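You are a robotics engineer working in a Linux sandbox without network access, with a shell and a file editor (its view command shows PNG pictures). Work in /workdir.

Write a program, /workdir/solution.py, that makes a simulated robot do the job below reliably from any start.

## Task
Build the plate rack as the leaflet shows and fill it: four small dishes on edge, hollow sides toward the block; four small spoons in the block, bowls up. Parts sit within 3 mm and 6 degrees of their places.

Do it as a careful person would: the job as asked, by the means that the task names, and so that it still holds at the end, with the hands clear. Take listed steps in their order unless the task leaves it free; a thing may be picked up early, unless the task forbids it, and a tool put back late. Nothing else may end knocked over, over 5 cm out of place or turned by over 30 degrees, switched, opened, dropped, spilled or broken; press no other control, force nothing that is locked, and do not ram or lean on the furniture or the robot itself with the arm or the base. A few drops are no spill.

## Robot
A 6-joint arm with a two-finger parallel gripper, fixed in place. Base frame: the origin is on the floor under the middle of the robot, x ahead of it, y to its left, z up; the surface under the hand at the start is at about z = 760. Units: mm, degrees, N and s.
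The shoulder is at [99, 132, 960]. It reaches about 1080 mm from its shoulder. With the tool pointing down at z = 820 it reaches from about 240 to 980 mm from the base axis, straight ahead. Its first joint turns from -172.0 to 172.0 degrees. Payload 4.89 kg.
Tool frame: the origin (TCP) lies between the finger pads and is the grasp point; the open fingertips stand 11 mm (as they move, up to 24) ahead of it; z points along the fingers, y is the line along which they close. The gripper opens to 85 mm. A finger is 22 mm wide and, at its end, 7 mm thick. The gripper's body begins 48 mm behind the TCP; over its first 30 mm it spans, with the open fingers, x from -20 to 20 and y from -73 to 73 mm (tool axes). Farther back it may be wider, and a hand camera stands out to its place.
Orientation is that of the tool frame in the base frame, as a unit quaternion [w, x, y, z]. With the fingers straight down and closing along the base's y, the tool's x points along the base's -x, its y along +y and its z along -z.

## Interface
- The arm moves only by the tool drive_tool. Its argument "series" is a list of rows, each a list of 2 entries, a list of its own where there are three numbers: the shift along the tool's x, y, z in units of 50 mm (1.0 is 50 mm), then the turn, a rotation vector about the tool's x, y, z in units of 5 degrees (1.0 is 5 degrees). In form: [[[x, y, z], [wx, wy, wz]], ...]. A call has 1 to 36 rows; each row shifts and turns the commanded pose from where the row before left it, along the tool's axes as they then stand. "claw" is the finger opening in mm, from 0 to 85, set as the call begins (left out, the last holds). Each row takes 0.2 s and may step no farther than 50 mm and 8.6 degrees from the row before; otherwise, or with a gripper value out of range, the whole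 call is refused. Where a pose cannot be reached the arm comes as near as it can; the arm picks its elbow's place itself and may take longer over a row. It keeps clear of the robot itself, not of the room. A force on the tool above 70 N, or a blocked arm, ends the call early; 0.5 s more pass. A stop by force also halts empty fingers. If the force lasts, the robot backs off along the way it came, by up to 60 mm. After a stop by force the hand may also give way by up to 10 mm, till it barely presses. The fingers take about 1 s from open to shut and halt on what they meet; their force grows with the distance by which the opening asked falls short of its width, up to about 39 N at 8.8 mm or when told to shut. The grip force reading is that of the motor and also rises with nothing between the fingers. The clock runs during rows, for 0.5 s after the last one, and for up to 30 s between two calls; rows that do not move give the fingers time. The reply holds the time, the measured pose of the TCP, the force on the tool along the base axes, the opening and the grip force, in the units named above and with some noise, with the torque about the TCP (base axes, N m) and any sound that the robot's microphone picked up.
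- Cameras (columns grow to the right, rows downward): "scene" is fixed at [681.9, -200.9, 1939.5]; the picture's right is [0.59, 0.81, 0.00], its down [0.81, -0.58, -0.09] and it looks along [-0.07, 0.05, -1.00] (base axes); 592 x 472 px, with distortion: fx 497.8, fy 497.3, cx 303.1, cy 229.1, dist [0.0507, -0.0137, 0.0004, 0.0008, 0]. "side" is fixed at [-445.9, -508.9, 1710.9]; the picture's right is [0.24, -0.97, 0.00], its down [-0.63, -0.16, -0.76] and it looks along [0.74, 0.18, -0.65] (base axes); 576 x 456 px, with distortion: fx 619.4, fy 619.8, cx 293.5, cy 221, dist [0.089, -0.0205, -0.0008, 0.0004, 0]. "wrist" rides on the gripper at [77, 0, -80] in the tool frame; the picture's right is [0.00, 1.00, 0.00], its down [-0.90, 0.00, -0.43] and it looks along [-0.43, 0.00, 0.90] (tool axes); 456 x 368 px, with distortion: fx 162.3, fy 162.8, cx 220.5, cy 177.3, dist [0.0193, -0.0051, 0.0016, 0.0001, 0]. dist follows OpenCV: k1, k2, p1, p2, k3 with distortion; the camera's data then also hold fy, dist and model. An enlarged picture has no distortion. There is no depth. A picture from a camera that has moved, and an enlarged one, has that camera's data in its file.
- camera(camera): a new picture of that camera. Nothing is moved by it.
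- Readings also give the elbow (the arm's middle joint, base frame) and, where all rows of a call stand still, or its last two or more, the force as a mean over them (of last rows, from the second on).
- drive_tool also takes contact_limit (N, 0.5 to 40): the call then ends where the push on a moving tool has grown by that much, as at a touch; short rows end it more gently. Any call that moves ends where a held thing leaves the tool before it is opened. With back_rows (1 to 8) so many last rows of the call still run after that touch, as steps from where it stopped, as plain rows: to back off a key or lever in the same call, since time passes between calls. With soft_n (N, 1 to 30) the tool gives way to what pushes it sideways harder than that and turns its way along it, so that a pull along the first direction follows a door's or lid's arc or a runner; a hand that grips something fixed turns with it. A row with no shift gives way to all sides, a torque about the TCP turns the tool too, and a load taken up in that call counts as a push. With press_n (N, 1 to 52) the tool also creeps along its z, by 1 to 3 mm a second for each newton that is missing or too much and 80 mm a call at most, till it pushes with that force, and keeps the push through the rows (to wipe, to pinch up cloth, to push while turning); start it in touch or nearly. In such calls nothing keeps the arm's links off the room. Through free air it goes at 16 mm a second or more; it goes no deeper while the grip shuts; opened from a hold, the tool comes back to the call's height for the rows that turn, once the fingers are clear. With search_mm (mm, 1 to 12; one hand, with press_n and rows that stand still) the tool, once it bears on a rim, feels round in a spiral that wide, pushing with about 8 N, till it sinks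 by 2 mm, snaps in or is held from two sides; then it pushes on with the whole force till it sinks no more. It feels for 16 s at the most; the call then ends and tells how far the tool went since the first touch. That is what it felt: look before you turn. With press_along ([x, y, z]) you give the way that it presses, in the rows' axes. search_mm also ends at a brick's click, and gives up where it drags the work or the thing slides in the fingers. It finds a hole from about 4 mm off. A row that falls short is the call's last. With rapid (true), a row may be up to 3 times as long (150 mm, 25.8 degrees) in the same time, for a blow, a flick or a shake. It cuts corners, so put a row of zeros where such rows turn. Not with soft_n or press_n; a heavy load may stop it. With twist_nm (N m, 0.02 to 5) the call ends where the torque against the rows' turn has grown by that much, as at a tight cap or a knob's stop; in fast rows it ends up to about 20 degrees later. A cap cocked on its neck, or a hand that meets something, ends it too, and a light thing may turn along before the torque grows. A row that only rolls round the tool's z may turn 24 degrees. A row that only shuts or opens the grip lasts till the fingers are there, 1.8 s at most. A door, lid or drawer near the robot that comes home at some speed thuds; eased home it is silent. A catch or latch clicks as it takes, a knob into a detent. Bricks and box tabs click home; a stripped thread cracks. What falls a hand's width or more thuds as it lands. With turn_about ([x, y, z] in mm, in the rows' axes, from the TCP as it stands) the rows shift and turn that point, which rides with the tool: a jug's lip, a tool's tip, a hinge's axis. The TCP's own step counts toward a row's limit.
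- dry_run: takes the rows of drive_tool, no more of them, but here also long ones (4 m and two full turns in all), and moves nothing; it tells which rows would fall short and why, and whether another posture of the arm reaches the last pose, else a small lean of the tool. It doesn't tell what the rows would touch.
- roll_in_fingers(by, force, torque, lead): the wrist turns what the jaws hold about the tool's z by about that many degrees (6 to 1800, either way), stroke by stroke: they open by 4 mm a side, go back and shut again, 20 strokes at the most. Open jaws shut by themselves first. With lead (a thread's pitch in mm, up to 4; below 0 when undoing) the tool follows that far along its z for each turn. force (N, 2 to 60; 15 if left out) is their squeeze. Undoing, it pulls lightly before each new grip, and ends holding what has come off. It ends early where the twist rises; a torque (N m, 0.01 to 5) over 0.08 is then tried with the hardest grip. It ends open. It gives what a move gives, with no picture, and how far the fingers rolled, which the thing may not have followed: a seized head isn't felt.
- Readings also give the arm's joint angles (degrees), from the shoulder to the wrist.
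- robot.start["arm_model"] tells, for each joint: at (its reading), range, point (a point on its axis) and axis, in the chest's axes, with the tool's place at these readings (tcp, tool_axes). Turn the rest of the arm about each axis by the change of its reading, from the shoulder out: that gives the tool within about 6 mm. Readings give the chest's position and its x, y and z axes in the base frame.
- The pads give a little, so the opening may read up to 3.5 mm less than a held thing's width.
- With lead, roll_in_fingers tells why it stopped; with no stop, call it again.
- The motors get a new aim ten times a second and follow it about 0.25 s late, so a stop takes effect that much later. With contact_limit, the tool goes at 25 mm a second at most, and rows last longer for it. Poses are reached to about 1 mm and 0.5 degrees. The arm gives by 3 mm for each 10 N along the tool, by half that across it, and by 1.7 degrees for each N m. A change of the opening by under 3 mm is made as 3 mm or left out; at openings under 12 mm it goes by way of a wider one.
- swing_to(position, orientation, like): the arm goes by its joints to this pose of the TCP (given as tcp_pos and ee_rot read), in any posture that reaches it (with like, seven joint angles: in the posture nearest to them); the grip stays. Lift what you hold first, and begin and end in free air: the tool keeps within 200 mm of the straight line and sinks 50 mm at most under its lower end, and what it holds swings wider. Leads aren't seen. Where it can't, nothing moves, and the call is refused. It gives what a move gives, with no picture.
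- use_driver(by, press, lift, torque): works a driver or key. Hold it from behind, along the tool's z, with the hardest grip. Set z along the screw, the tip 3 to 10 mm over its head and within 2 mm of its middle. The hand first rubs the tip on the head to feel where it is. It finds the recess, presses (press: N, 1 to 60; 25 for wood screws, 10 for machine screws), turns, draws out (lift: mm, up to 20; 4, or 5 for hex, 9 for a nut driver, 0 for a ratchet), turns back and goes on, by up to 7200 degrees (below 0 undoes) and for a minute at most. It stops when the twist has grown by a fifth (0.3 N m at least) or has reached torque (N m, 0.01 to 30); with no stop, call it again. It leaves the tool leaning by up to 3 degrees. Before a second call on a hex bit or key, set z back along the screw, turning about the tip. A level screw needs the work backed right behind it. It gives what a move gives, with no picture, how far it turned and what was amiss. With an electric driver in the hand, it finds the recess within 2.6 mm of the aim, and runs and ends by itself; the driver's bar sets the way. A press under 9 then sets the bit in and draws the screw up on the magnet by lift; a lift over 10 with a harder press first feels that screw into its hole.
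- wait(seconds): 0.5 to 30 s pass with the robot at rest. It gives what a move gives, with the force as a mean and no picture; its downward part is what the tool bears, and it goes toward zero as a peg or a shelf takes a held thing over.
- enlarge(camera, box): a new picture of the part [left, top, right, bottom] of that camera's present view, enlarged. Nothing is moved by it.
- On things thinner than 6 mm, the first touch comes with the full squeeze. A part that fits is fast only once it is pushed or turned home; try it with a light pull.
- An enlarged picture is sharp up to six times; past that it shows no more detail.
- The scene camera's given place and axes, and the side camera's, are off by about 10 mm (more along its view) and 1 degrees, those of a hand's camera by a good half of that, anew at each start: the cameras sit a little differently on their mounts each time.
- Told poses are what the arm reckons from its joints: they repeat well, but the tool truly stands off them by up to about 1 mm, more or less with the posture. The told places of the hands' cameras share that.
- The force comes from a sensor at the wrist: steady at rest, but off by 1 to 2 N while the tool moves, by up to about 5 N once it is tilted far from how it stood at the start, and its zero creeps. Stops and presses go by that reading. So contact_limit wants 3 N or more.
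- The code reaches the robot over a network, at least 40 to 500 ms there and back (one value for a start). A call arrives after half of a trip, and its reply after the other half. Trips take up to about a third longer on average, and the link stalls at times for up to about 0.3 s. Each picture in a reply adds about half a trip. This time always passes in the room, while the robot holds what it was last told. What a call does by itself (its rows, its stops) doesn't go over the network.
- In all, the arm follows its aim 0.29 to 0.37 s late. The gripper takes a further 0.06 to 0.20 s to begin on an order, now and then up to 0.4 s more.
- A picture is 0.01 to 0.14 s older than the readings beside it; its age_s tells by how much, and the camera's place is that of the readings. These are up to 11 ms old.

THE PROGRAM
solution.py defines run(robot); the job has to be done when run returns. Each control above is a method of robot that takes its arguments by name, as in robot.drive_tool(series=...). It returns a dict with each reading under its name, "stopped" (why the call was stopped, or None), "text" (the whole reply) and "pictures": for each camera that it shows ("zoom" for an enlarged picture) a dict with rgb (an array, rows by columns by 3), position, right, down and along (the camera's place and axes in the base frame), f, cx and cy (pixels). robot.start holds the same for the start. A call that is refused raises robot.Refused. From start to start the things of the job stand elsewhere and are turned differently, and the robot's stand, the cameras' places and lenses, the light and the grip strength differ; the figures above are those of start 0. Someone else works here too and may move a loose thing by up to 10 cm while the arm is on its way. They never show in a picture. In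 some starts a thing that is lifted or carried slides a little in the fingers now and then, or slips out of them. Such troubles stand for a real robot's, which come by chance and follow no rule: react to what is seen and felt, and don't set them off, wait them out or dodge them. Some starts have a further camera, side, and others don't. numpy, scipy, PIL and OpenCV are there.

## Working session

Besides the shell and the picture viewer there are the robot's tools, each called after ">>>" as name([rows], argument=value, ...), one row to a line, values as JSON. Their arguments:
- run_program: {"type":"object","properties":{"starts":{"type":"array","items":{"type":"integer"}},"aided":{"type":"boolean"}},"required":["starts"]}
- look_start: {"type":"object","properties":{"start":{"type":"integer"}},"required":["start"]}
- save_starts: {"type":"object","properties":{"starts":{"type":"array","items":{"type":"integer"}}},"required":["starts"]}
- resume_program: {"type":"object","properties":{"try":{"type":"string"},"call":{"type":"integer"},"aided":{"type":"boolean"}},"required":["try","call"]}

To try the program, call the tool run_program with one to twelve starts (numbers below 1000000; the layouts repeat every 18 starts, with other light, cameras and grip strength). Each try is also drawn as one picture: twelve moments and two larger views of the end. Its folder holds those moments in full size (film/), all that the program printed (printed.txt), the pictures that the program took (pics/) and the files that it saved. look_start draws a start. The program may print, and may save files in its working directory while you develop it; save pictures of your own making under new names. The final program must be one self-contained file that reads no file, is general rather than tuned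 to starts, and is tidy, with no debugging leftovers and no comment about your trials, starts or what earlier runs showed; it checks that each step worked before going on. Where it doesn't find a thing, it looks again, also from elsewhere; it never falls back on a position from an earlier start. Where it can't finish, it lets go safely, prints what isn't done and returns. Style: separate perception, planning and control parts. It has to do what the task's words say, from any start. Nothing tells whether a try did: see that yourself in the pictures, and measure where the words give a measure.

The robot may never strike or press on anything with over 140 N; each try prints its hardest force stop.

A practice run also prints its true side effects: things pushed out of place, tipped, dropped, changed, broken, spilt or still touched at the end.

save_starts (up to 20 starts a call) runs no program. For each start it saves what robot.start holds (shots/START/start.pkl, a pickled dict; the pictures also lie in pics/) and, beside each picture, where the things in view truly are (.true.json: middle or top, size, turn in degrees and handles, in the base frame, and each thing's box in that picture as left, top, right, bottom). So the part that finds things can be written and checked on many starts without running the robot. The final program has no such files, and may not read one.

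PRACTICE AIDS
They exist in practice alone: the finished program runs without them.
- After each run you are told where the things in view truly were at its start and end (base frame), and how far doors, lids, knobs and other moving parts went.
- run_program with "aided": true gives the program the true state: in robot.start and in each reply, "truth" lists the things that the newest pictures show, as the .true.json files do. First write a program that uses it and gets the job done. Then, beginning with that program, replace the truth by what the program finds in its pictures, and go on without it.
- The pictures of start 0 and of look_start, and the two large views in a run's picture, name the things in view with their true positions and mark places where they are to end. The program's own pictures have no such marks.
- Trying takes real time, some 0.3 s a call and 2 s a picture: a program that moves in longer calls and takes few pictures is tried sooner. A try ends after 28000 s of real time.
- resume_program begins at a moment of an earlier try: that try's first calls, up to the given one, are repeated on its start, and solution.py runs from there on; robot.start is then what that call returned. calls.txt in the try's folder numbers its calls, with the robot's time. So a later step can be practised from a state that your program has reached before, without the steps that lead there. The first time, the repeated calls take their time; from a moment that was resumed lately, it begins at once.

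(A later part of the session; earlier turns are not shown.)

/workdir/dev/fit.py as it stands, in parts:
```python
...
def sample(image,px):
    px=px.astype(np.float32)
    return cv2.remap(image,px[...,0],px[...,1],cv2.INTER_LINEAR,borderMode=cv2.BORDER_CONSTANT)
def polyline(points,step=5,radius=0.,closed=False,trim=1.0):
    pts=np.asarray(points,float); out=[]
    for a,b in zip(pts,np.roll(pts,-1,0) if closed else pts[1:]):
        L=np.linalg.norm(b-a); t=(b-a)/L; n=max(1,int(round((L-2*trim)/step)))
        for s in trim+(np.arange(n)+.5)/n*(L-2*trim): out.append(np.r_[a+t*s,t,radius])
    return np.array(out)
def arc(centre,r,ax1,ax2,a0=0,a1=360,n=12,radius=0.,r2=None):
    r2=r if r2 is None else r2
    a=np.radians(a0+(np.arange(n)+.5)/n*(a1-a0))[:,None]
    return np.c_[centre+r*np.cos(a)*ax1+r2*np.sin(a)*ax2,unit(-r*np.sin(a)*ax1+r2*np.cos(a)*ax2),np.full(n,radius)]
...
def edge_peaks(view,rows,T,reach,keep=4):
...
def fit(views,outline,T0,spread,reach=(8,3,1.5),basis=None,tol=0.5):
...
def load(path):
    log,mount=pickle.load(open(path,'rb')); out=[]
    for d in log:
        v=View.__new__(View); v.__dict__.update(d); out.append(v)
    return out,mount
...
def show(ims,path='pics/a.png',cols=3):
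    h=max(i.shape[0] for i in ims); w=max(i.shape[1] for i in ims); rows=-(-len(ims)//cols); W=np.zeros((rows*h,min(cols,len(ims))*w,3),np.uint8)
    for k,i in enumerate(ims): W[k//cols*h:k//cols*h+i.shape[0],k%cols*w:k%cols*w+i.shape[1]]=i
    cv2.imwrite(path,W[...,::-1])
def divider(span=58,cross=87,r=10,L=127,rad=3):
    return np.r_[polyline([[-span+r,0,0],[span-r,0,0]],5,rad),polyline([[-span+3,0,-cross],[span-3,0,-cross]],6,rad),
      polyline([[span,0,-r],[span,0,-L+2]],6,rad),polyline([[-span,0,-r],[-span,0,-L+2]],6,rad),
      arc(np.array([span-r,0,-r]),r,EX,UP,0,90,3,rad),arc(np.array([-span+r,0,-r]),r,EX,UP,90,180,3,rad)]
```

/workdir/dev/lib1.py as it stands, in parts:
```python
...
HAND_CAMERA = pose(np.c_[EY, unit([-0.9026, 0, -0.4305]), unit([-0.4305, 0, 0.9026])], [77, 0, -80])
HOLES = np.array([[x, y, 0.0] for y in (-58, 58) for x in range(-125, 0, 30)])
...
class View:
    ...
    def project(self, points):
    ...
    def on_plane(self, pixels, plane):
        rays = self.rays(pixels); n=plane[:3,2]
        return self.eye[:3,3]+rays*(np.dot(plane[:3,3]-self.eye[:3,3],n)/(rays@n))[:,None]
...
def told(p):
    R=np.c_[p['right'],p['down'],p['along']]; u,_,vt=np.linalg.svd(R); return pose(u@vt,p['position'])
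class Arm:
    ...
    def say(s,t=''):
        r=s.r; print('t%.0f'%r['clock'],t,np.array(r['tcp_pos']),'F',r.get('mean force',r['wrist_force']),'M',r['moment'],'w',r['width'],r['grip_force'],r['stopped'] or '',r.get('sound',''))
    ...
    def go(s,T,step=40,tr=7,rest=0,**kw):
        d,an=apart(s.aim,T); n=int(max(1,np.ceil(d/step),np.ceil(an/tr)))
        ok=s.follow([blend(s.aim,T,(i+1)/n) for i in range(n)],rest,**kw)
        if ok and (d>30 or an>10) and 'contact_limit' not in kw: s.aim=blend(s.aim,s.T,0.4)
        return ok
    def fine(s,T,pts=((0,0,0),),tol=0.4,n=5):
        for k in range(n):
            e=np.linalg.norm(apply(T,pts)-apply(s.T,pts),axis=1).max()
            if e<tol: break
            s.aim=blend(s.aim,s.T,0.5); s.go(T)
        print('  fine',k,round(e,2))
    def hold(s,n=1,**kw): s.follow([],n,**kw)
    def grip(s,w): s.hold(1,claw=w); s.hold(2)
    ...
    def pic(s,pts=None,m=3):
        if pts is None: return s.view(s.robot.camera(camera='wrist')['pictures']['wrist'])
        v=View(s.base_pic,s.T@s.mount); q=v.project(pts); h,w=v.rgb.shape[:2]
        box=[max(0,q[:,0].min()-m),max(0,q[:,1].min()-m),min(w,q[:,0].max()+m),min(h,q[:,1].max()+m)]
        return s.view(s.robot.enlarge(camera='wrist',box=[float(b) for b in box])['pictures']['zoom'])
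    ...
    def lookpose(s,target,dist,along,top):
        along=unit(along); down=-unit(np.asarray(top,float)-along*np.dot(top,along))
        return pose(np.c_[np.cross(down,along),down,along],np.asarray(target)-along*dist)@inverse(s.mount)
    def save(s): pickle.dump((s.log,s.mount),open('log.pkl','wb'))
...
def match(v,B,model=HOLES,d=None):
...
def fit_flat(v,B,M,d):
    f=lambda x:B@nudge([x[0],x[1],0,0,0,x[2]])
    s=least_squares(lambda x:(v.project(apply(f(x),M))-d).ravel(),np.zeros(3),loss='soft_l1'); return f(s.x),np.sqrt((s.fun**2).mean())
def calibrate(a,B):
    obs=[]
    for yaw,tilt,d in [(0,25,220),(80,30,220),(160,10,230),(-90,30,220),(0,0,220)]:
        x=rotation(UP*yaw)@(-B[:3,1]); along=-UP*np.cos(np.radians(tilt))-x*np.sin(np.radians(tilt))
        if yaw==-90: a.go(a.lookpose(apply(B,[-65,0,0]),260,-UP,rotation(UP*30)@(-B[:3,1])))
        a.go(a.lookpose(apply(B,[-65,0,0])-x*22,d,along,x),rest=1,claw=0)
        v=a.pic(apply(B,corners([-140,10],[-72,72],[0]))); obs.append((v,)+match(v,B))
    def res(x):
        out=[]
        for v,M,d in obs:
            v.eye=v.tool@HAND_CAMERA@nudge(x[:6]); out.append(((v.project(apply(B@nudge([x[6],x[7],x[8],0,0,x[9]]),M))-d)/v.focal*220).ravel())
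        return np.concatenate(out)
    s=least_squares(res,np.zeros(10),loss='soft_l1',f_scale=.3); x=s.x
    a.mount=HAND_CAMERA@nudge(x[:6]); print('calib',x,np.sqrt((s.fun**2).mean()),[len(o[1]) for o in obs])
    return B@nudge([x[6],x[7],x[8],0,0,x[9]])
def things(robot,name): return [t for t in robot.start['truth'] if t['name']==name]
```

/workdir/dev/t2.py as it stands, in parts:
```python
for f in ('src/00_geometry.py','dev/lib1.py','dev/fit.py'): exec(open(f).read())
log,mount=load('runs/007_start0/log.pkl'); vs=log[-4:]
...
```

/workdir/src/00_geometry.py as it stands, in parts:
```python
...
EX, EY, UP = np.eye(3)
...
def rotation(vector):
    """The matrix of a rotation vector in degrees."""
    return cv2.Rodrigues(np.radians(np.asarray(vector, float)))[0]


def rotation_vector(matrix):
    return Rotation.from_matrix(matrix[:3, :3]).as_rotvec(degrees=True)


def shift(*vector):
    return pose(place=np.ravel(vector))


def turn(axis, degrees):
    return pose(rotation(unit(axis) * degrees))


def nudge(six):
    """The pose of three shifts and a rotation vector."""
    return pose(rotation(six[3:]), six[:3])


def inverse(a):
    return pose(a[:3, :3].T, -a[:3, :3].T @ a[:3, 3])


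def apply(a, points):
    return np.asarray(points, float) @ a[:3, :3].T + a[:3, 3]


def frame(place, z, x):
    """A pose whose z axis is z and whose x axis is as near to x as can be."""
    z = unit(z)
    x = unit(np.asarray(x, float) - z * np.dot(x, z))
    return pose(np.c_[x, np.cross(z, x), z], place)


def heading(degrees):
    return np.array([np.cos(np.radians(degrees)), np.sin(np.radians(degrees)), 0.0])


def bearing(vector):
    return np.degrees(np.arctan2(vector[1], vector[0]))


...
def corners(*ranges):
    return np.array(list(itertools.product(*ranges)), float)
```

>>> run_program(starts=[0,6,12], aided=true)

```text
start 0: the program ran to its end; ended at 67 s after 40 calls; force stops 0; side effects: none; picture: runs/008_start0/film.png
truly, at the start (base frame, mm): plate rack base middle [606.0, -216.0, 776.0], turned -131.0 degrees; wire divider middle [464.0, -384.0, 833.0], turned -135.0 degrees; wire divider middle [442.0, -407.0, 833.0], turned -135.0 degrees; wire divider middle [419.0, -429.0, 833.0], turned -135.0 degrees; wire divider middle [396.0, -452.0, 833.0], turned -135.0 degrees; wire divider middle [374.0, -475.0, 833.0], turned -135.0 degrees; small steel dish middle [868.0, 112.0, 777.0], turned 47.0 degrees; small steel dish middle [755.0, -10.0, 777.0], turned 47.0 degrees; small steel dish middle [1042.0, 26.0, 777.0], turned 57.0 degrees; small steel dish middle [877.0, -122.0, 777.0], turned 47.0 degrees; spoon block middle [386.0, -321.0, 798.0], turned -48.0 degrees; small steel spoon middle [318.0, -464.0, 778.0], turned -135.0 degrees; small steel spoon middle [296.0, -487.0, 778.0], turned -135.0 degrees; small steel spoon middle [273.0, -509.0, 778.0], turned -135.0 degrees; small steel spoon middle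 [250.0, -532.0, 778.0], turned -135.0 degrees; large blue board middle [873.0, -5.0, 764.0], turned -133.0 degrees
truly, at the end (base frame, mm): plate rack base middle [606.0, -216.0, 776.0], turned -131.0 degrees; wire divider middle [464.0, -384.0, 833.0], turned -135.0 degrees; wire divider middle [442.0, -407.0, 833.0], turned -135.0 degrees; wire divider middle [419.0, -429.0, 833.0], turned -135.0 degrees; wire divider middle [396.0, -452.0, 833.0], turned -135.0 degrees; wire divider middle [374.0, -475.0, 833.0], turned -135.0 degrees; small steel dish middle [868.0, 112.0, 777.0], turned 47.0 degrees; small steel dish middle [755.0, -10.0, 777.0], turned 47.0 degrees; small steel dish middle [1042.0, 26.0, 777.0], turned 57.0 degrees; small steel dish middle [877.0, -122.0, 777.0], turned 47.0 degrees; spoon block middle [386.0, -321.0, 798.0], turned -48.0 degrees; small steel spoon middle [318.0, -464.0, 778.0], turned -135.0 degrees; small steel spoon middle [296.0, -487.0, 778.0], turned -135.0 degrees; small steel spoon middle [273.0, -509.0, 778.0], turned -135.0 degrees; small steel spoon middle [250.0, -532.0, 778.0], turned -135.0 degrees; plate rack leaflet middle [696.0, -413.0, 893.0], turned -135.0 degrees
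calib [ 1.79 -1.58 -3.64  0.49  0.69 -1.18 -0.8   1.07 -1.12  0.64] 0.1485105617078731 [10, 10, 9, 10, 9]
[[  -0.65    0.76    0.    607.34]
 [  -0.76   -0.65    0.   -216.1 ]
 [   0.      0.      1.    778.88]
 [   0.      0.      0.      1.  ]]
t54  [ 593.2 -202.5  909. ] F [0.02, 0.13, 0.32] M [-0.02, 0.04, 0.02] w 0.0 29.9  
t58  [ 593.2 -202.5  909. ] F [0.01, 0.16, 0.36] M [-0.02, 0.01, 0.01] w 11.8 0.0  
t61  [ 593.2 -202.5  909. ] F [0.03, 0.14, 0.36] M [0.0, 0.01, 0.0] w 40.0 0.0  
t65  [ 593.2 -202.5  909. ] F [0.0, 0.15, 0.36] M [-0.03, -0.01, 0.01] w 85.1 0.1

start 6: the program ran to its end; ended at 68 s after 40 calls; force stops 0; side effects: none; picture: runs/008_start6/film.png
truly, at the start (base frame, mm): plate rack base middle [509.0, -269.0, 776.0], turned -135.0 degrees; wire divider middle [358.0, -420.0, 833.0], turned -135.0 degrees; wire divider middle [336.0, -442.0, 833.0], turned -135.0 degrees; wire divider middle [313.0, -465.0, 833.0], turned -135.0 degrees; wire divider middle [290.0, -487.0, 833.0], turned -135.0 degrees; wire divider middle [268.0, -510.0, 833.0], turned -135.0 degrees; small steel dish middle [765.0, 73.0, 777.0], turned 45.0 degrees; small steel dish middle [648.0, -44.0, 777.0], turned 45.0 degrees; small steel dish middle [938.0, -48.0, 777.0], turned 80.0 degrees; small steel dish middle [798.0, -208.0, 777.0], turned -124.0 degrees; spoon block middle [344.0, -240.0, 790.0], turned 110.0 degrees; small steel spoon middle [212.0, -499.0, 778.0], turned -135.0 degrees; small steel spoon middle [189.0, -522.0, 778.0], turned -135.0 degrees; small steel spoon middle [167.0, -545.0, 778.0], turned -135.0 degrees; small steel spoon middle [144.0, -567.0, 778.0], turned -135.0 degrees; plate rack leaflet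 middle [590.0, -449.0, 893.0], turned -135.0 degrees
truly, at the end (base frame, mm): plate rack base middle [509.0, -269.0, 776.0], turned -135.0 degrees; wire divider middle [358.0, -420.0, 833.0], turned -135.0 degrees; wire divider middle [336.0, -442.0, 833.0], turned -135.0 degrees; wire divider middle [313.0, -465.0, 833.0], turned -135.0 degrees; wire divider middle [290.0, -487.0, 833.0], turned -135.0 degrees; wire divider middle [268.0, -510.0, 833.0], turned -135.0 degrees; small steel dish middle [765.0, 73.0, 777.0], turned 45.0 degrees; small steel dish middle [648.0, -44.0, 777.0], turned 45.0 degrees; small steel dish middle [938.0, -48.0, 777.0], turned 80.0 degrees; small steel dish middle [798.0, -208.0, 777.0], turned -124.0 degrees; spoon block middle [344.0, -240.0, 790.0], turned 110.0 degrees; small steel spoon middle [212.0, -499.0, 778.0], turned -135.0 degrees; small steel spoon middle [189.0, -522.0, 778.0], turned -135.0 degrees; small steel spoon middle [167.0, -545.0, 778.0], turned -135.0 degrees; small steel spoon middle [144.0, -567.0, 778.0], turned -135.0 degrees; plate rack leaflet middle [590.0, -449.0, 893.0], turned -135.0 degrees
calib [ 0.74  5.    7.48 -0.24  0.59 -0.08 -0.44  0.57 -0.17  0.5 ] 0.15845894724023102 [9, 10, 9, 10, 9]
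[[  -0.7     0.71    0.    509.72]
 [  -0.71   -0.7     0.   -269.09]
 [   0.      0.      1.    779.83]
 [   0.      0.      0.      1.  ]]
t55  [ 495.7 -255.2  909.9] F [0.14, 0.32, 0.48] M [-0.01, 0.02, 0.0] w 0.0 33.9  
t59  [ 495.7 -255.2  909.9] F [0.13, 0.3, 0.46] M [-0.02, 0.0, -0.01] w 11.9 0.1  
t62  [ 495.7 -255.2  909.9] F [0.12, 0.31, 0.44] M [0.0, 0.02, -0.01] w 39.9 0.1  
t66  [ 495.7 -255.2  909.9] F [0.1, 0.29, 0.45] M [-0.01, 0.03, 0.0] w 85.0 0.1

start 12: the program ran to its end; ended at 66 s after 40 calls; force stops 0; side effects: none; picture: runs/008_start12/film.png
truly, at the start (base frame, mm): plate rack base middle [452.0, -272.0, 776.0], turned -130.0 degrees; wire divider middle [323.0, -455.0, 833.0], turned -135.0 degrees; wire divider middle [300.0, -478.0, 833.0], turned -135.0 degrees; wire divider middle [278.0, -500.0, 833.0], turned -135.0 degrees; wire divider middle [255.0, -523.0, 833.0], turned -135.0 degrees; wire divider middle [232.0, -545.0, 833.0], turned -135.0 degrees; small steel dish middle [767.0, 39.0, 777.0], turned 44.0 degrees; small steel dish middle [647.0, -76.0, 777.0], turned 44.0 degrees; small steel dish middle [890.0, -91.0, 777.0], turned 44.0 degrees; small steel dish middle [762.0, -195.0, 777.0], turned 44.0 degrees; spoon block middle [216.0, -383.0, 798.0], turned -36.0 degrees; small steel spoon middle [177.0, -535.0, 778.0], turned -135.0 degrees; small steel spoon middle [154.0, -557.0, 778.0], turned -135.0 degrees; small steel spoon middle [132.0, -580.0, 778.0], turned -135.0 degrees; small steel spoon middle [109.0, -603.0, 778.0], turned -135.0 degrees; small blue board middle [209.0, -513.0, 771.0], turned -135.0 degrees
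truly, at the end (base frame, mm): plate rack base middle [452.0, -272.0, 776.0], turned -130.0 degrees; wire divider middle [323.0, -455.0, 833.0], turned -135.0 degrees; wire divider middle [300.0, -478.0, 833.0], turned -135.0 degrees; wire divider middle [278.0, -500.0, 833.0], turned -135.0 degrees; wire divider middle [255.0, -523.0, 833.0], turned -135.0 degrees; wire divider middle [232.0, -545.0, 833.0], turned -135.0 degrees; small steel dish middle [767.0, 39.0, 777.0], turned 44.0 degrees; small steel dish middle [647.0, -76.0, 777.0], turned 44.0 degrees; small steel dish middle [890.0, -91.0, 777.0], turned 44.0 degrees; small steel dish middle [762.0, -195.0, 777.0], turned 44.0 degrees; spoon block middle [216.0, -383.0, 798.0], turned -36.0 degrees; small steel spoon middle [177.0, -535.0, 778.0], turned -135.0 degrees; small steel spoon middle [154.0, -557.0, 778.0], turned -135.0 degrees; small steel spoon middle [132.0, -580.0, 778.0], turned -135.0 degrees; small steel spoon middle [109.0, -603.0, 778.0], turned -135.0 degrees; plate rack leaflet middle [574.0, -472.0, 893.0], turned -135.0 degrees
calib [ 0.77 -2.89 14.49  0.74 -0.4   0.25 -0.37 -0.5   0.07 -0.35] 0.15425319561859926 [10, 10, 9, 10, 10]
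[[  -0.65    0.76    0.    451.85]
 [  -0.76   -0.65    0.   -271.4 ]
 [   0.      0.      1.    780.07]
 [   0.      0.      0.      1.  ]]
t53  [ 438.  -257.4  910.7] F [-0.1, -0.42, 0.02] M [0.04, 0.0, 0.01] w 0.0 17.5  
t56  [ 438.  -257.4  910.6] F [-0.09, -0.47, 0.05] M [0.03, -0.04, 0.01] w 11.9 0.1  
t60  [ 438.  -257.4  910.7] F [-0.09, -0.51, 0.09] M [0.05, -0.01, 0.01] w 40.1 0.0  
t64  [ 438.  -257.4  910.7] F [-0.11, -0.5, 0.02] M [0.03, 0.01, 0.01] w 85.3 0.0
```

```bash
ls -la --time-style=full-iso /workdir/runs/ | tail -4
```

```text
drwxr-xr-x  4 agent agent 4096 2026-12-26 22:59:29.820160592 +0000 007_start0
drwxr-xr-x  4 agent agent 4096 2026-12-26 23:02:01.264166979 +0000 008_start0
drwxr-xr-x  4 agent agent 4096 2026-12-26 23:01:56.908166796 +0000 008_start12
drwxr-xr-x  4 agent agent 4096 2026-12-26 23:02:00.060166929 +0000 008_start6
```

```bash
cd /workdir && cat > dev/t3.py <<'E'
for f in ('src/00_geometry.py','dev/lib1.py','dev/fit.py'): exec(open(f).read())
ims=[]; data={}
for s,(x,y,yaw) in {0:(606,-216,-131),6:(509,-269,-135),12:(452,-272,-130)}.items():
    log,mount=load(f'runs/008_start{s}/log.pkl'); B=frame([x,y,780.],UP,heading(yaw))
    obs=[]
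    for v in log[:11]:
        v.eye=v.tool@mount; obs.append((v,)+match(v,B))
    def res(x,obs=obs):
        out=[]
        for v,M,d in obs:
            v.eye=v.tool@HAND_CAMERA@nudge(x[:6]); out.append(((v.project(apply(B@nudge([x[6],x[7],x[8],0,0,x[9]]),M))-d)/v.focal*220).ravel())
        return np.concatenate(out)
    r=least_squares(res,np.zeros(10),loss='soft_l1',f_scale=.3); print(s,r.x,np.sqrt((r.fun**2).mean()))
    m=HAND_CAMERA@nudge(r.x[:6]); data[s]=(m,B@nudge([r.x[6],r.x[7],r.x[8],0,0,r.x[9]]))
    for v in log[13:17]:
        v.eye=v.tool@m
    v=log[13]
    for e in (v,log[16]): ims.append(np.clip(e.rgb*1.8,0,255).astype(np.uint8))
    v.cam=1
    # free-standing edges of the closed pads, measured on the plane x=11
    for name,rows,ax in [('left',polyline([[11,-5.5,-11],[11,-5.5,19]],1),1),('right',polyline([[11,5.5,-11],[11,5.5,19]],1),1),('gl',polyline([[11,-.9,-11],[11,-.9,19]],1),1),('gr',polyline([[11,.9,-11],[11,.9,19]],1),1),
        ('tip',np.r_[polyline([[11,-5.5,20.5],[11,-1,20.5]],.5),polyline([[11,1,20.5],[11,5.5,20.5]],.5)],2),('heel',np.r_[polyline([[11,-5.5,-13.3],[11,-1,-13.3]],.5),polyline([[11,1,-13.3],[11,5.5,-13.3]],.5)],2)]:
        ok,P,side,off,w=edge_peaks(v,rows,v.tool,0.8 if name[0]=='g' else 1.5)
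        Q=apply(inverse(v.tool),v.on_plane(v.project(P+side*off[:,:1]),v.tool@frame([11,0,0],EX,EY)))
        c=np.polyfit(Q[:,3-ax]-(4 if ax==1 else 0),Q[:,ax],1); print('   ',name,c[1].round(2),np.degrees(c[0]).round(2),w[:,0].mean().round(2),end=';')
    print()
pickle.dump(data,open('dev/cal3.pkl','wb'))
show(ims[::2]+ims[1::2])
E
python3 dev/t3.py
```

```text
0 [ 2.42 -1.66 -3.91  0.44  0.45 -0.5  -0.81  0.22 -0.82 -0.09] 0.14675349035542942
    left -5.69 0.26 0.97;    right 5.65 -0.33 0.97;    gl -0.91 0.0 0.97;    gr 0.55 -0.07 0.97;    tip 20.8 0.79 0.95;    heel -13.1 0.3 0.86;
6 [ 1.33  4.69  7.4  -0.32  0.44 -0.06 -0.38  0.5  -0.07  0.45] 0.17886314619395552
    left -5.67 0.06 0.98;    right 5.67 -0.23 0.97;    gl -0.59 -0.12 0.99;    gr 0.94 -0.12 0.99;    tip 21.06 0.77 0.93;    heel -13.06 2.92 0.76;
12 [ 0.65 -2.85 14.26  0.72 -0.35  0.22 -0.4  -0.43  0.32 -0.3 ] 0.13617790244108358
    left -5.72 0.36 0.94;    right 5.65 -0.34 0.92;    gl -0.63 -0.02 0.94;    gr 0.81 -0.06 0.94;    tip 20.41 -0.08 0.96;    heel -13.52 -0.24 0.62;
```

View /workdir/pics/a.png

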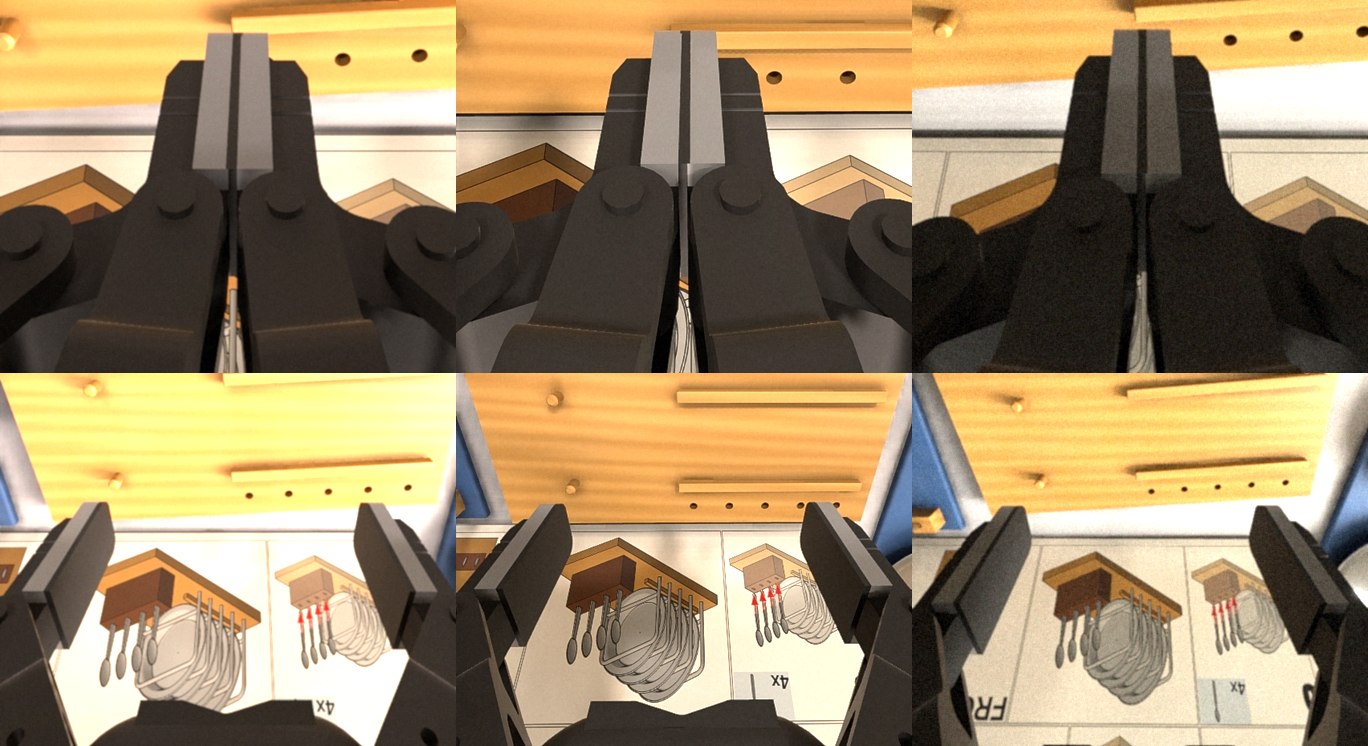

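```bash
cd /workdir && python3 - <<'E'
s=open('dev/lib1.py').read()
a=s.index("    for yaw,tilt,d in [(0,25,220)"); b=s.index("        v=a.pic(apply(B,corners([-140,10]")
s=s[:a]+'''    for yaw,tilt,d,off in [(0,25,200,-70),(-80,30,220,0),(0,-5,240,60),(0,30,210,70),(80,30,220,0),(150,10,230,0)]:
        x=rotation(UP*yaw)@(-B[:3,1]); along=-UP*np.cos(np.radians(tilt))-x*np.sin(np.radians(tilt))
        a.go(a.lookpose(apply(B,[-65+off,0,0])-x*22,d,along,x),rest=1,claw=0)
'''+s[b:]
open('dev/lib1.py','w').write(s)
E
cat > dev/e5.py <<'E'
DIV=divider(cross=78,L=125,rad=2.8)
BASE=np.concatenate([polyline([[-150,-75,0],[150,-75,0],[150,75,0],[-150,75,0]],8,closed=True)]+[arc(h,3.15,EX,EY,n=8) for h in HOLES])
def see_base(a,B):
    v=a.pic(apply(B,corners([-155,60],[-80,80],[0])))
    M,d=match(v,B); B2,e=fit_flat(v,B,M,d); B3,q,n=fit([v],BASE,B2,[2,2,0,0,0,1]); print('base',B2[:3,3],bearing(B2[:3,0]),len(M),e,'|',(inverse(B2)@B3)[:3,3],rotation_vector(inverse(B2)@B3),q)
    return B2
def run(robot):
    a=Arm(robot)
    t=things(robot,'plate rack base')[0]
    B=frame(t['centre'][:2]+[780.],UP,heading(t['yaw']))
    divs=sorted([np.array(t['centre']) for t in things(robot,'wire divider')],key=lambda c:c@U)
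    try:
        a.go(frame(B[:3,3]+[0,0,250]-V*60,-UP,-V),claw=0)
        B=calibrate(a,B)
        for k,(di,tilt) in enumerate([(0,0),(4,20),(1,0)]):
            a.go(frame(B[:3,3]+[0,0,230],-UP,-V),claw=20)
            D=frame(divs[di]+[0,0,62],UP,V); vs=[]
            for s in (35,-35):
                a.go(frame(D[:3,3]+[0,0,75]+U*s+V*10,-UP,-V),rest=1); vs.append(a.pic(apply(D,corners([-62,62],[-12,12],[-120,5]))))
            D,q,n=fit(vs,DIV,D,[3,4,2,3,1,1]); print('div',D[:3,3],D[:3,2],bearing(D[:3,0]),q)
            G=D@turn(EX,tilt*np.sign(np.cross(D[:3,0],UP)@U))@frame([0,0,0],-UP,-EX)@shift(0,0,-6)
            a.go(G@shift(0,0,-35)); a.fine(G@shift(0,0,-35)); a.go(G,step=8,contact_limit=6); a.say('at')
            a.grip(0); a.say('gripped')
            H=inverse(a.T)@D
            a.go(shift(0,0,20)@a.aim,step=5,rest=2); a.say('lifted')
            a.go(shift(0,0,150)@a.aim,step=30)
            P=B@shift(-125+30*k,0,127)@turn(UP,90)
            a.go(shift(0,0,170)@P@inverse(H),rest=1)
            a.go(shift(0,0,40)@P@inverse(H),rest=1)
            v=a.pic(apply(a.T@H,corners([-62,62],[-12,12],[-130,5])))
            D2,q,n=fit([v],DIV,v.tool@H,[3,0.5,2,3,2,.3]); H2=inverse(v.tool)@D2; print('in hand',(inverse(H)@H2)[:3,3],rotation_vector(inverse(H)@H2),q,n)
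            if tilt: H=H2
            v=a.pic(apply(a.T@H,corners([-62,-50],[-12,12],[-130,-100])))
            tips=apply(H,[[58,0,-127],[-58,0,-127]])
            T=P@inverse(H); a.go(shift(0,0,6)@T); a.fine(shift(0,0,6)@T,tips,0.5)
            a.pic(apply(B,corners([-155,60],[-80,80],[0])))
            a.pic(apply(a.T@H,corners([-62,-50],[-12,12],[-130,-100])))
            a.hold(3); a.say('above')
            for i in range(3):
                a.go(shift(0,0,-18)@T,step=2,contact_limit=4+4*i); a.hold(3); a.say('down'); print('   depth',T[2,3]-a.T[2,3])
                if T[2,3]-a.T[2,3]>8: break
            a.pic(apply(a.T@H,corners([-62,-50],[-12,12],[-130,-100])))
            a.grip(16); a.say('open'); a.go(a.aim@shift(0,0,-40),step=10); a.go(shift(0,0,40)@a.aim,rest=1)
            see_base(a,B)
    finally: a.save()
E
cat src/00_geometry.py dev/lib1.py dev/fit.py dev/e5.py > solution.py
```

```text
(no output)
```

>>> run_program(starts=[6,12], aided=true)

```text
start 6: the program ran to its end; ended at 166 s after 107 calls; force stops 0; side effects: none; picture: runs/009_start6/film.png
truly, at the start (base frame, mm): plate rack base middle [509.0, -269.0, 776.0], turned -135.0 degrees; wire divider middle [358.0, -420.0, 833.0], turned -135.0 degrees; wire divider middle [336.0, -442.0, 833.0], turned -135.0 degrees; wire divider middle [313.0, -465.0, 833.0], turned -135.0 degrees; wire divider middle [290.0, -487.0, 833.0], turned -135.0 degrees; wire divider middle [268.0, -510.0, 833.0], turned -135.0 degrees; small steel dish middle [765.0, 73.0, 777.0], turned 45.0 degrees; small steel dish middle [648.0, -44.0, 777.0], turned 45.0 degrees; small steel dish middle [938.0, -48.0, 777.0], turned 80.0 degrees; small steel dish middle [798.0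, -208.0, 777.0], turned -124.0 degrees; spoon block middle [344.0, -240.0, 790.0], turned 110.0 degrees; small steel spoon middle [212.0, -499.0, 778.0], turned -135.0 degrees; small steel spoon middle [189.0, -522.0, 778.0], turned -135.0 degrees; small steel spoon middle [167.0, -545.0, 778.0], turned -135.0 degrees; small steel spoon middle [144.0, -567.0, 778.0], turned -135.0 degrees; plate rack leaflet middle [590.0, -449.0, 893.0], turned -135.0 degrees
truly, at the end (base frame, mm): plate rack base middle [509.0, -269.0, 776.0], turned -135.0 degrees; wire divider middle [600.0, -179.0, 831.0], turned -135.0 degrees; wire divider middle [556.0, -222.0, 831.0], turned -135.0 degrees; wire divider middle [313.0, -465.0, 833.0], turned -135.0 degrees; wire divider middle [290.0, -488.0, 833.0], turned -135.0 degrees; wire divider middle [578.0, -200.0, 831.0], turned -135.0 degrees; small steel dish middle [765.0, 73.0, 777.0], turned 45.0 degrees; small steel dish middle [648.0, -44.0, 777.0], turned 45.0 degrees; small steel dish middle [938.0, -48.0, 777.0], turned 80.0 degrees; small steel dish middle [798.0, -208.0, 777.0], turned -124.0 degrees; spoon block middle [344.0, -240.0, 790.0], turned 110.0 degrees; small steel spoon middle [212.0, -499.0, 778.0], turned -135.0 degrees; small steel spoon middle [189.0, -522.0, 778.0], turned -135.0 degrees; small steel spoon middle [167.0, -545.0, 778.0], turned -135.0 degrees; small steel spoon middle [144.0, -567.0, 778.0], turned -135.0 degrees; plate rack leaflet middle [590.0, -449.0, 893.0], turned -135.0 degrees
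 899.6] F [-0.1, 0.1, 0.5] M [-0.01, 0.01, -0.01] w 19.9 0.1  
t43 gripped [ 355.9 -422.3  899.6] F [-0.25, 0.05, 0.48] M [-0.01, -0.01, -0.01] w 5.6 41.7  
t45 lifted [ 355.7 -422.1  919.4] F [0.01, 0.13, -1.12] M [0.0, 0.03, -0.02] w 5.6 41.8  
in hand [0.01 0.   0.01] [1.32 0.03 0.07] 0.7756525820771997 22
  fine 1 0.34
t58 above [ 598.3 -180.4  919.7] F [-0.33, -0.1, -0.42] M [0.03, -0.04, 0.0] w 5.6 41.8  
t64 down [ 598.8 -180.3  897.6] F [-0.11, 0.0, 0.68] M [0.01, -0.02, 0.01] w 5.6 41.5  
   depth 15.881917389390082
t67 open [ 598.7 -180.4  897.6] F [-0.19, 0.05, 0.51] M [0.0, -0.01, 0.0] w 16.1 0.0  
base [ 509.31 -269.1   780.34] -135.02976683243244 8 0.11385034505525359 | [0.08 0.18 0.  ] [0.   0.   0.04] 0.8000901999490644
div [ 265.2  -512.62  893.75] [-0.04 -0.04  1.  ] -44.937113109233074 0.7177571127925491
  fine 1 0.33
t84 at [ 263.8 -514.   899.1] F [0.2, -0.5, -0.1] M [0.1, 0.06, 0.03] w 19.9 0.0  
t87 gripped [ 263.7 -514.   899.2] F [0.19, -0.46, -0.03] M [0.1, 0.09, 0.03] w 5.6 41.4  
t89 lifted [ 264.  -513.9  919.1] F [-0.12, -0.31, -1.36] M [0.11, -0.02, -0.01] w 5.6 41.8  
in hand [0.01 0.   0.03] [-0.06  0.01 -0.01] 0.7694987630883584 41
  fine 0 0.32
t102 above [ 574.8 -202.6  919.1] F [0.27, -0.34, -0.85] M [0.09, 0.07, 0.01] w 5.6 41.3  
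t107 down [ 575.3 -202.6  897. ] F [0.13, -0.73, 0.27] M [0.16, 0.04, 0.02] w 5.6 42.2  
   depth 15.852573813641243
t110 open [ 575.3 -202.6  897. ] F [0.04, -0.64, 0.13] M [0.12, 0.03, 0.03] w 16.1 0.1  
base [ 509.32 -269.    780.34] -135.01043065844956 6 0.059342979715590036 | [0.15 0.21 0.  ] [0.   0.   0.05] 0.7325154533493273
div [ 333.13 -444.79  893.47] [-0.04 -0.04  1.  ] -44.95187874026743 0.7815678551283607
  fine 4 1.17
t131 at [ 332.8 -445.2  899.5] F [0.1, -0.1, 0.4] M [0.02, 0.03, 0.0] w 19.9 0.0  
t134 gripped [ 332.8 -445.1  899.6] F [0.05, 0.01, 0.59] M [0.04, 0.0, -0.01] w 5.6 41.4  
t136 lifted [ 332.7 -444.9  919.5] F [-0.29, 0.19, -1.41] M [0.01, -0.05, -0.03] w 5.6 41.3  
in hand [-0.01 -0.19  0.08] [1.56 0.09 0.11] 0.7570982322613177 22
  fine 4 0.86
t153 above [ 555.4 -222.8  919.5] F [-0.23, 0.01, -0.7] M [0.01, -0.06, 0.01] w 5.6 41.8  
t158 down [ 555.3 -222.6  898. ] F [0.02, -0.31, 0.52] M [0.02, 0.03, 0.01] w 5.6 41.6  
   depth 15.486775739291602
t162 open [ 555.3 -222.6  898. ] F [-0.22, -0.07, 0.48] M [0.02, 0.0, 0.01] w 16.1 0.1  
base [ 509.34 -268.8   780.34] -135.01922678884398 4 0.09187718145575179 | [0.16 0.19 0.  ] [0.   0.   0.04] 0.6811069170831556

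start 12: the program ran to its end; ended at 171 s after 117 calls; force stops 0; side effects: none; picture: runs/009_start12/film.png
truly, at the start (base frame, mm): plate rack base middle [452.0, -272.0, 776.0], turned -130.0 degrees; wire divider middle [323.0, -455.0, 833.0], turned -135.0 degrees; wire divider middle [300.0, -478.0, 833.0], turned -135.0 degrees; wire divider middle [278.0, -500.0, 833.0], turned -135.0 degrees; wire divider middle [255.0, -523.0, 833.0], turned -135.0 degrees; wire divider middle [232.0, -545.0, 833.0], turned -135.0 degrees; small steel dish middle [767.0, 39.0, 777.0], turned 44.0 degrees; small steel dish middle [647.0, -76.0, 777.0], turned 44.0 degrees; small steel dish middle [890.0, -91.0, 777.0], turned 44.0 degrees; small steel dish middle [762.0, -195.0, 777.0], turned 44.0 degrees; spoon block middle [216.0, -383.0, 798.0], turned -36.0 degrees; small steel spoon middle [177.0, -535.0, 778.0], turned -135.0 degrees; small steel spoon middle [154.0, -557.0, 778.0], turned -135.0 degrees; small steel spoon middle [132.0, -580.0, 778.0], turned -135.0 degrees; small steel spoon middle [109.0, -603.0, 778.0], turned -135.0 degrees; small blue board middle [209.0, -513.0, 771.0], turned -135.0 degrees
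truly, at the end (base frame, mm): plate rack base middle [452.0, -272.0, 776.0], turned -130.0 degrees; wire divider middle [533.0, -177.0, 831.0], turned -130.0 degrees; wire divider middle [495.0, -221.0, 831.0], turned -130.0 degrees; wire divider middle [277.0, -500.0, 833.0], turned -135.0 degrees; wire divider middle [255.0, -523.0, 833.0], turned -135.0 degrees; wire divider middle [513.0, -199.0, 831.0], turned -130.0 degrees; small steel dish middle [767.0, 39.0, 777.0], turned 44.0 degrees; small steel dish middle [647.0, -76.0, 777.0], turned 44.0 degrees; small steel dish middle [890.0, -91.0, 777.0], turned 44.0 degrees; small steel dish middle [762.0, -195.0, 777.0], turned 44.0 degrees; spoon block middle [216.0, -383.0, 798.0], turned -36.0 degrees; small steel spoon middle [177.0, -535.0, 778.0], turned -135.0 degrees; small steel spoon middle [154.0, -557.0, 778.0], turned -135.0 degrees; small steel spoon middle [132.0, -580.0, 778.0], turned -135.0 degrees; small steel spoon middle [109.0, -603.0, 778.0], turned -135.0 degrees; plate rack leaflet middle [574.0, -472.0, 893.0], turned -135.0 degrees
fted [ 320.6 -457.1  920.3] F [-0.46, 0.11, -1.61] M [0.03, -0.08, -0.02] w 5.4 20.1  
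in hand [ 0.24 -0.13  0.05] [ 0.25 -0.06 -0.07] 0.6683998748202956 31
  fine 4 0.56
t65 above [ 532.8 -176.1  920.5] F [-0.08, -0.15, -1.09] M [0.06, -0.02, 0.0] w 5.4 20.3  
t70 down [ 532.6 -176.1  898.7] F [-0.29, -0.12, 0.26] M [0.0, -0.05, -0.04] w 5.4 20.2  
   depth 15.385741643170377
t73 open [ 532.6 -176.1  898.7] F [-0.23, -0.1, 0.27] M [0.04, -0.06, 0.01] w 16.0 0.1  
base [ 451.94 -271.25  780.69] -130.20976393723888 8 0.19215137856847248 | [ 0.44 -0.25  0.  ] [ 0.    0.   -0.07] 0.7067282309837132
div [ 230.07 -548.1   893.8 ] [-0.04 -0.04  1.  ] -44.87669739357584 0.6837507784198352
  fine 1 0.18
t89 at [ 228.4 -549.5  899.5] F [-0.4, 0.5, 0.4] M [-0.08, -0.02, -0.04] w 20.1 0.0  
t92 gripped [ 228.4 -549.5  899.6] F [-0.27, 0.52, 0.5] M [-0.1, 0.03, -0.02] w 5.4 20.7  
t94 lifted [ 228.7 -549.5  920. ] F [-0.6, 1.08, -1.23] M [-0.16, -0.06, -0.08] w 5.4 20.3  
in hand [0.5  0.03 0.25] [0.1  0.89 0.03] 0.7241233558067517 43
  fine 4 0.77
t112 above [ 511.  -199.5  919.1] F [-0.48, 0.76, -1.05] M [-0.11, -0.03, -0.06] w 5.4 20.2  
t115 down [ 511.5 -200.3  912.8] F [-0.8, 0.88, -1.17] M [-0.12, -0.11, -0.07] w 5.4 20.3  
   depth 0.5409647152566777
t119 down [ 512.4 -199.6  897.8] F [0.68, -0.71, 4.5] M [-0.06, 0.03, -0.03] w 5.4 19.9  
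   depth 15.540964715256678
t123 open [ 512.5 -199.6  897.8] F [-0.56, 0.52, 0.19] M [-0.11, -0.07, -0.05] w 16.0 0.1  
base [ 451.53 -271.53  780.69] -130.12615429387378 8 1.454965433966637 | [ 0.28 -0.19  0.  ] [ 0.    0.   -0.08] 0.614552966279449
div [ 297.94 -479.98  894.06] [-0.04 -0.05  1.  ] -45.026398605957745 0.7169165568180951
  fine 0 0.15
t137 at [ 298.3 -479.7  899.5] F [-0.2, 0.1, 0.5] M [-0.02, -0.02, 0.0] w 20.1 0.0  
t140 gripped [ 298.3 -479.6  899.7] F [-0.28, -0.16, 0.62] M [0.02, -0.06, 0.03] w 5.4 19.7  
t142 lifted [ 298.5 -480.6  919.5] F [-0.28, 0.28, -1.12] M [-0.04, -0.01, 0.0] w 5.4 19.8  
in hand [ 0.29  0.47 -0.11] [-0.77 -0.19 -0.36] 0.7218720564109431 30
  fine 4 0.54
t159 above [ 494.4 -220.9  919.1] F [-0.33, 0.24, -0.72] M [0.01, 0.0, 0.01] w 5.4 20.0  
t164 down [ 494.8 -221.2  897.6] F [-0.13, -0.55, 0.73] M [0.07, -0.06, 0.01] w 5.4 19.8  
   depth 15.688165598554406
t167 open [ 494.8 -221.2  897.6] F [-0.18, -0.47, 0.65] M [0.06, -0.04, 0.01] w 16.0 0.0  
base [ 451.24 -272.11  780.69] -129.37667168212107 6 2.7463856485226494 | [-0.64 -0.42  0.  ] [ 0.    0.   -0.87] 0.5834347132017741
```

```bash
cd /workdir && cat > dev/t4.py <<'E'
for f in ('src/00_geometry.py','dev/lib1.py','dev/fit.py'): exec(open(f).read())
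log,mount=load('runs/009_start12/log.pkl'); print(len(log))
log6,_=load('runs/009_start6/log.pkl')
show([log[i].rgb for i in (8,9,11,16,19,29)]+[log6[i].rgb for i in (8,16,29)])
DIV=divider(cross=78,L=113,rad=2.8)
for lg,B in ((log,frame([451.5,-271.5,780],UP,heading(-130.1))),(log6,frame([509.3,-269,780],UP,heading(-135)))):
  for k in range(3):
    P=B@shift(-125+30*k,0,113)@turn(UP,90)
    T,q,n=fit([lg[29]],DIV,P@shift(0,0,0),[1,3,1,3,0,0]); print((inverse(P)@T)[:3,3],rotation_vector(inverse(P)@T),q)
E
python3 dev/t4.py
```

```text
30
[ 0.42  0.23 -0.5 ] [-0.12 -0.   -0.  ] 0.725320139606014
[-0.23  0.35  0.11] [-0.12 -0.   -0.  ] 0.7180667352657204
[0.   3.02 0.  ] [-0.61  0.    0.  ] 0.7573517665591538
[-0.06  5.52 -0.51] [-2.92 -0.    0.  ] 0.6583094986897221
[-0.51  4.18  0.05] [-2.07 -0.    0.  ] 0.7507284832186115
[-0.04  2.12 -0.01] [-0.56 -0.   -0.  ] 0.7201625827276693
```

View /workdir/pics/a.png

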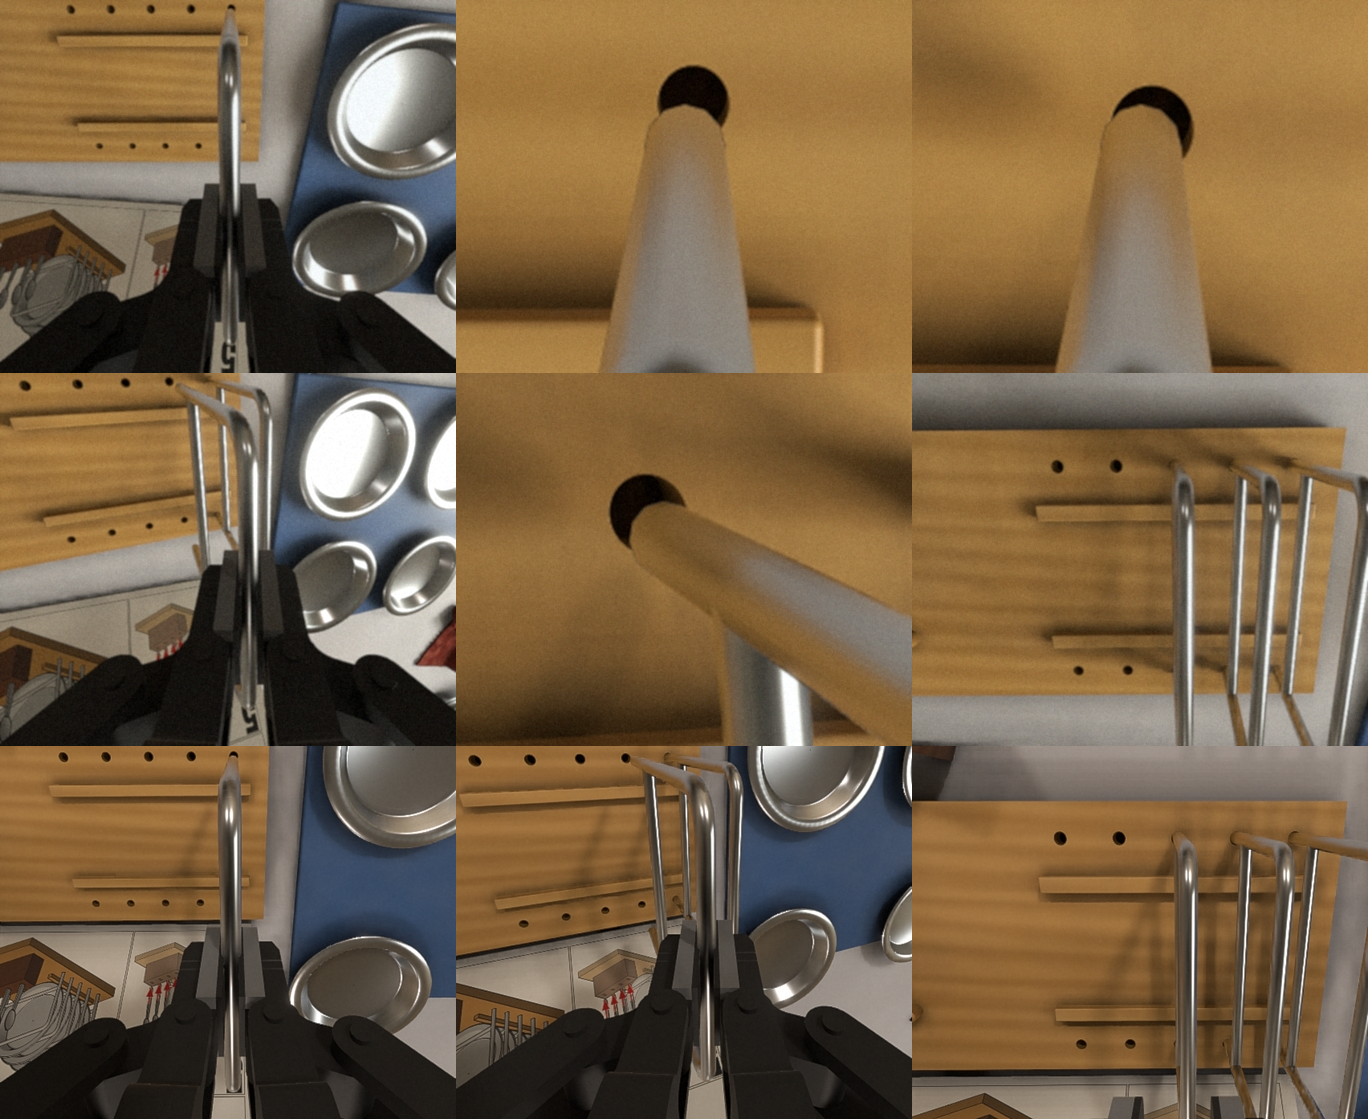

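```bash
cd /workdir && cat > dev/t5.py <<'E'
for f in ('src/00_geometry.py','dev/lib1.py','dev/fit.py'): exec(open(f).read())
cal=pickle.load(open('dev/cal3.pkl','rb'))
old=pickle.load(open('runs/005_start0/log.pkl','rb')); m,B=cal[0]
vs=[]
for p in old:
    if p['cam']!='wrist': continue
    tool=shift(1.1,-0.1,-0.1)@told(p)@inverse(HAND_CAMERA); v=View(p,tool@m,tool); v.width=p['width']; vs.append(v)
def rect(v,plane,x,y,res=6):
    gx,gy=np.meshgrid(np.arange(x[0],x[1],1/res),np.arange(y[1],y[0],-1/res))
    im=sample(v.rgb,v.project(apply(plane,np.stack([gx,gy,0*gx],-1)))).copy()
    for k in range(int(np.ceil(x[0]/10))*10,int(x[1]),10):
        cv2.line(im,(int((k-x[0])*res),0),(int((k-x[0])*res),8),(255,255,0)); cv2.putText(im,str(k),(int((k-x[0])*res)-8,20),0,.35,(255,255,0))
    for k in range(int(np.ceil(y[0]/10))*10,int(y[1]),10):
        cv2.line(im,(0,int((y[1]-k)*res)),(8,int((y[1]-k)*res)),(255,255,0)); cv2.putText(im,str(k),(10,int((y[1]-k)*res)+3),0,.35,(255,255,0))
    return im
zs=[v for v in vs if not v.dist.any()]; print(len(zs))
# dowels
for s in (0,6,12):
    log,_=load(f'runs/008_start{s}/log.pkl'); mm,BB=cal[s]
    V2=log[11:13]+log[15:17]
    for v in V2: v.eye=v.tool@mm
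    for sg in (-1,1):
        best=max(((fit(log[12:13],arc(np.zeros(3),r,EX,EY,n=24),BB@shift(92,35*sg,12),[3,3,0,0,0,0],reach=(6,2,1),tol=.2)[:2]+(r,)) for r in (2.5,3,3.5,4)),key=lambda t:t[1]); print('dowel',(inverse(BB)@best[0])[:3,3],best[1:])
def block(sx=2.5,sy=6,p=30):
    return np.concatenate([polyline([[-60,-20,0],[60,-20,0],[60,20,0],[-60,20,0]],4,closed=True)]+[polyline([[x-sx,-sy,0],[x+sx,-sy,0],[x+sx,sy,0],[x-sx,sy,0]],1.5,closed=True,trim=.5) for x in np.array([-1.5,-.5,.5,1.5])*p])
K0=frame([386,-321,828],UP,heading(42))
K,q,n=fit([zs[6]],block(),K0,[3,3,2,1,1,2]); print(K[:3,3],K[:3,2],bearing(K[:3,0]),q)
for key,vals in dict(sx=[2,2.25,2.5,2.75,3],sy=[5.5,5.75,6,6.25,6.5],p=[29,29.5,30,30.5]).items():
    print(key,[(x,round(float(fit([zs[6]],block(**{key:x}),K,[3,3,2,1,1,2],reach=(2,1),tol=.15)[1]),3)) for x in vals])
for r in (68,68.5,69,69.5,70,70.5):
    D,q,n=fit([zs[7]],arc(np.zeros(3),r,EX,EY,n=90),shift(755,-10,785.3),[3,3,0,0,0,0],tol=.2); print(r,D[:3,3],q)
show([rect(zs[5],frame([284,-498,777],UP,U),(-70,70),(-75,75),5),rect(zs[7],D,(-75,75),(-75,75),5)],cols=2)
E
python3 dev/t5.py
```

```text
8
dowel [ 89.  -35.7  12. ] (np.float64(0.6584075652585131), 4)
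dowel [88.99 33.87 12.  ] (np.float64(0.6256768379339043), 4)
dowel [ 89.37 -35.81  12.  ] (np.float64(0.6633805413571995), 4)
dowel [89.45 33.85 12.  ] (np.float64(0.5368527991423749), 4)
dowel [ 89.05 -35.28  12.  ] (np.float64(0.6613207780225694), 4)
dowel [89.03 34.17 12.  ] (np.float64(0.6202467049679804), 4)
[ 386.59 -320.53  827.08] [ 0. -0.  1.] 42.35390730424294 0.8973929967348624
sx [(2, 0.596), (2.25, 0.616), (2.5, 0.738), (2.75, 0.652), (3, 0.605)]
sy [(5.5, 0.64), (5.75, 0.69), (6, 0.738), (6.25, 0.672), (6.5, 0.612)]
p [(29, 0.713), (29.5, 0.715), (30, 0.738), (30.5, 0.649)]
68 [755.41  -7.21 785.3 ] 0.32109277900208705
68.5 [755.11  -9.56 785.3 ] 0.43597573862509476
69 [754.29  -9.11 785.3 ] 0.3580838200968245
69.5 [754.55  -8.67 785.3 ] 0.7474015960784698
70 [753.83  -8.72 785.3 ] 0.38514019493608836
70.5 [753.23  -8.82 785.3 ] 0.3405048000305826
```

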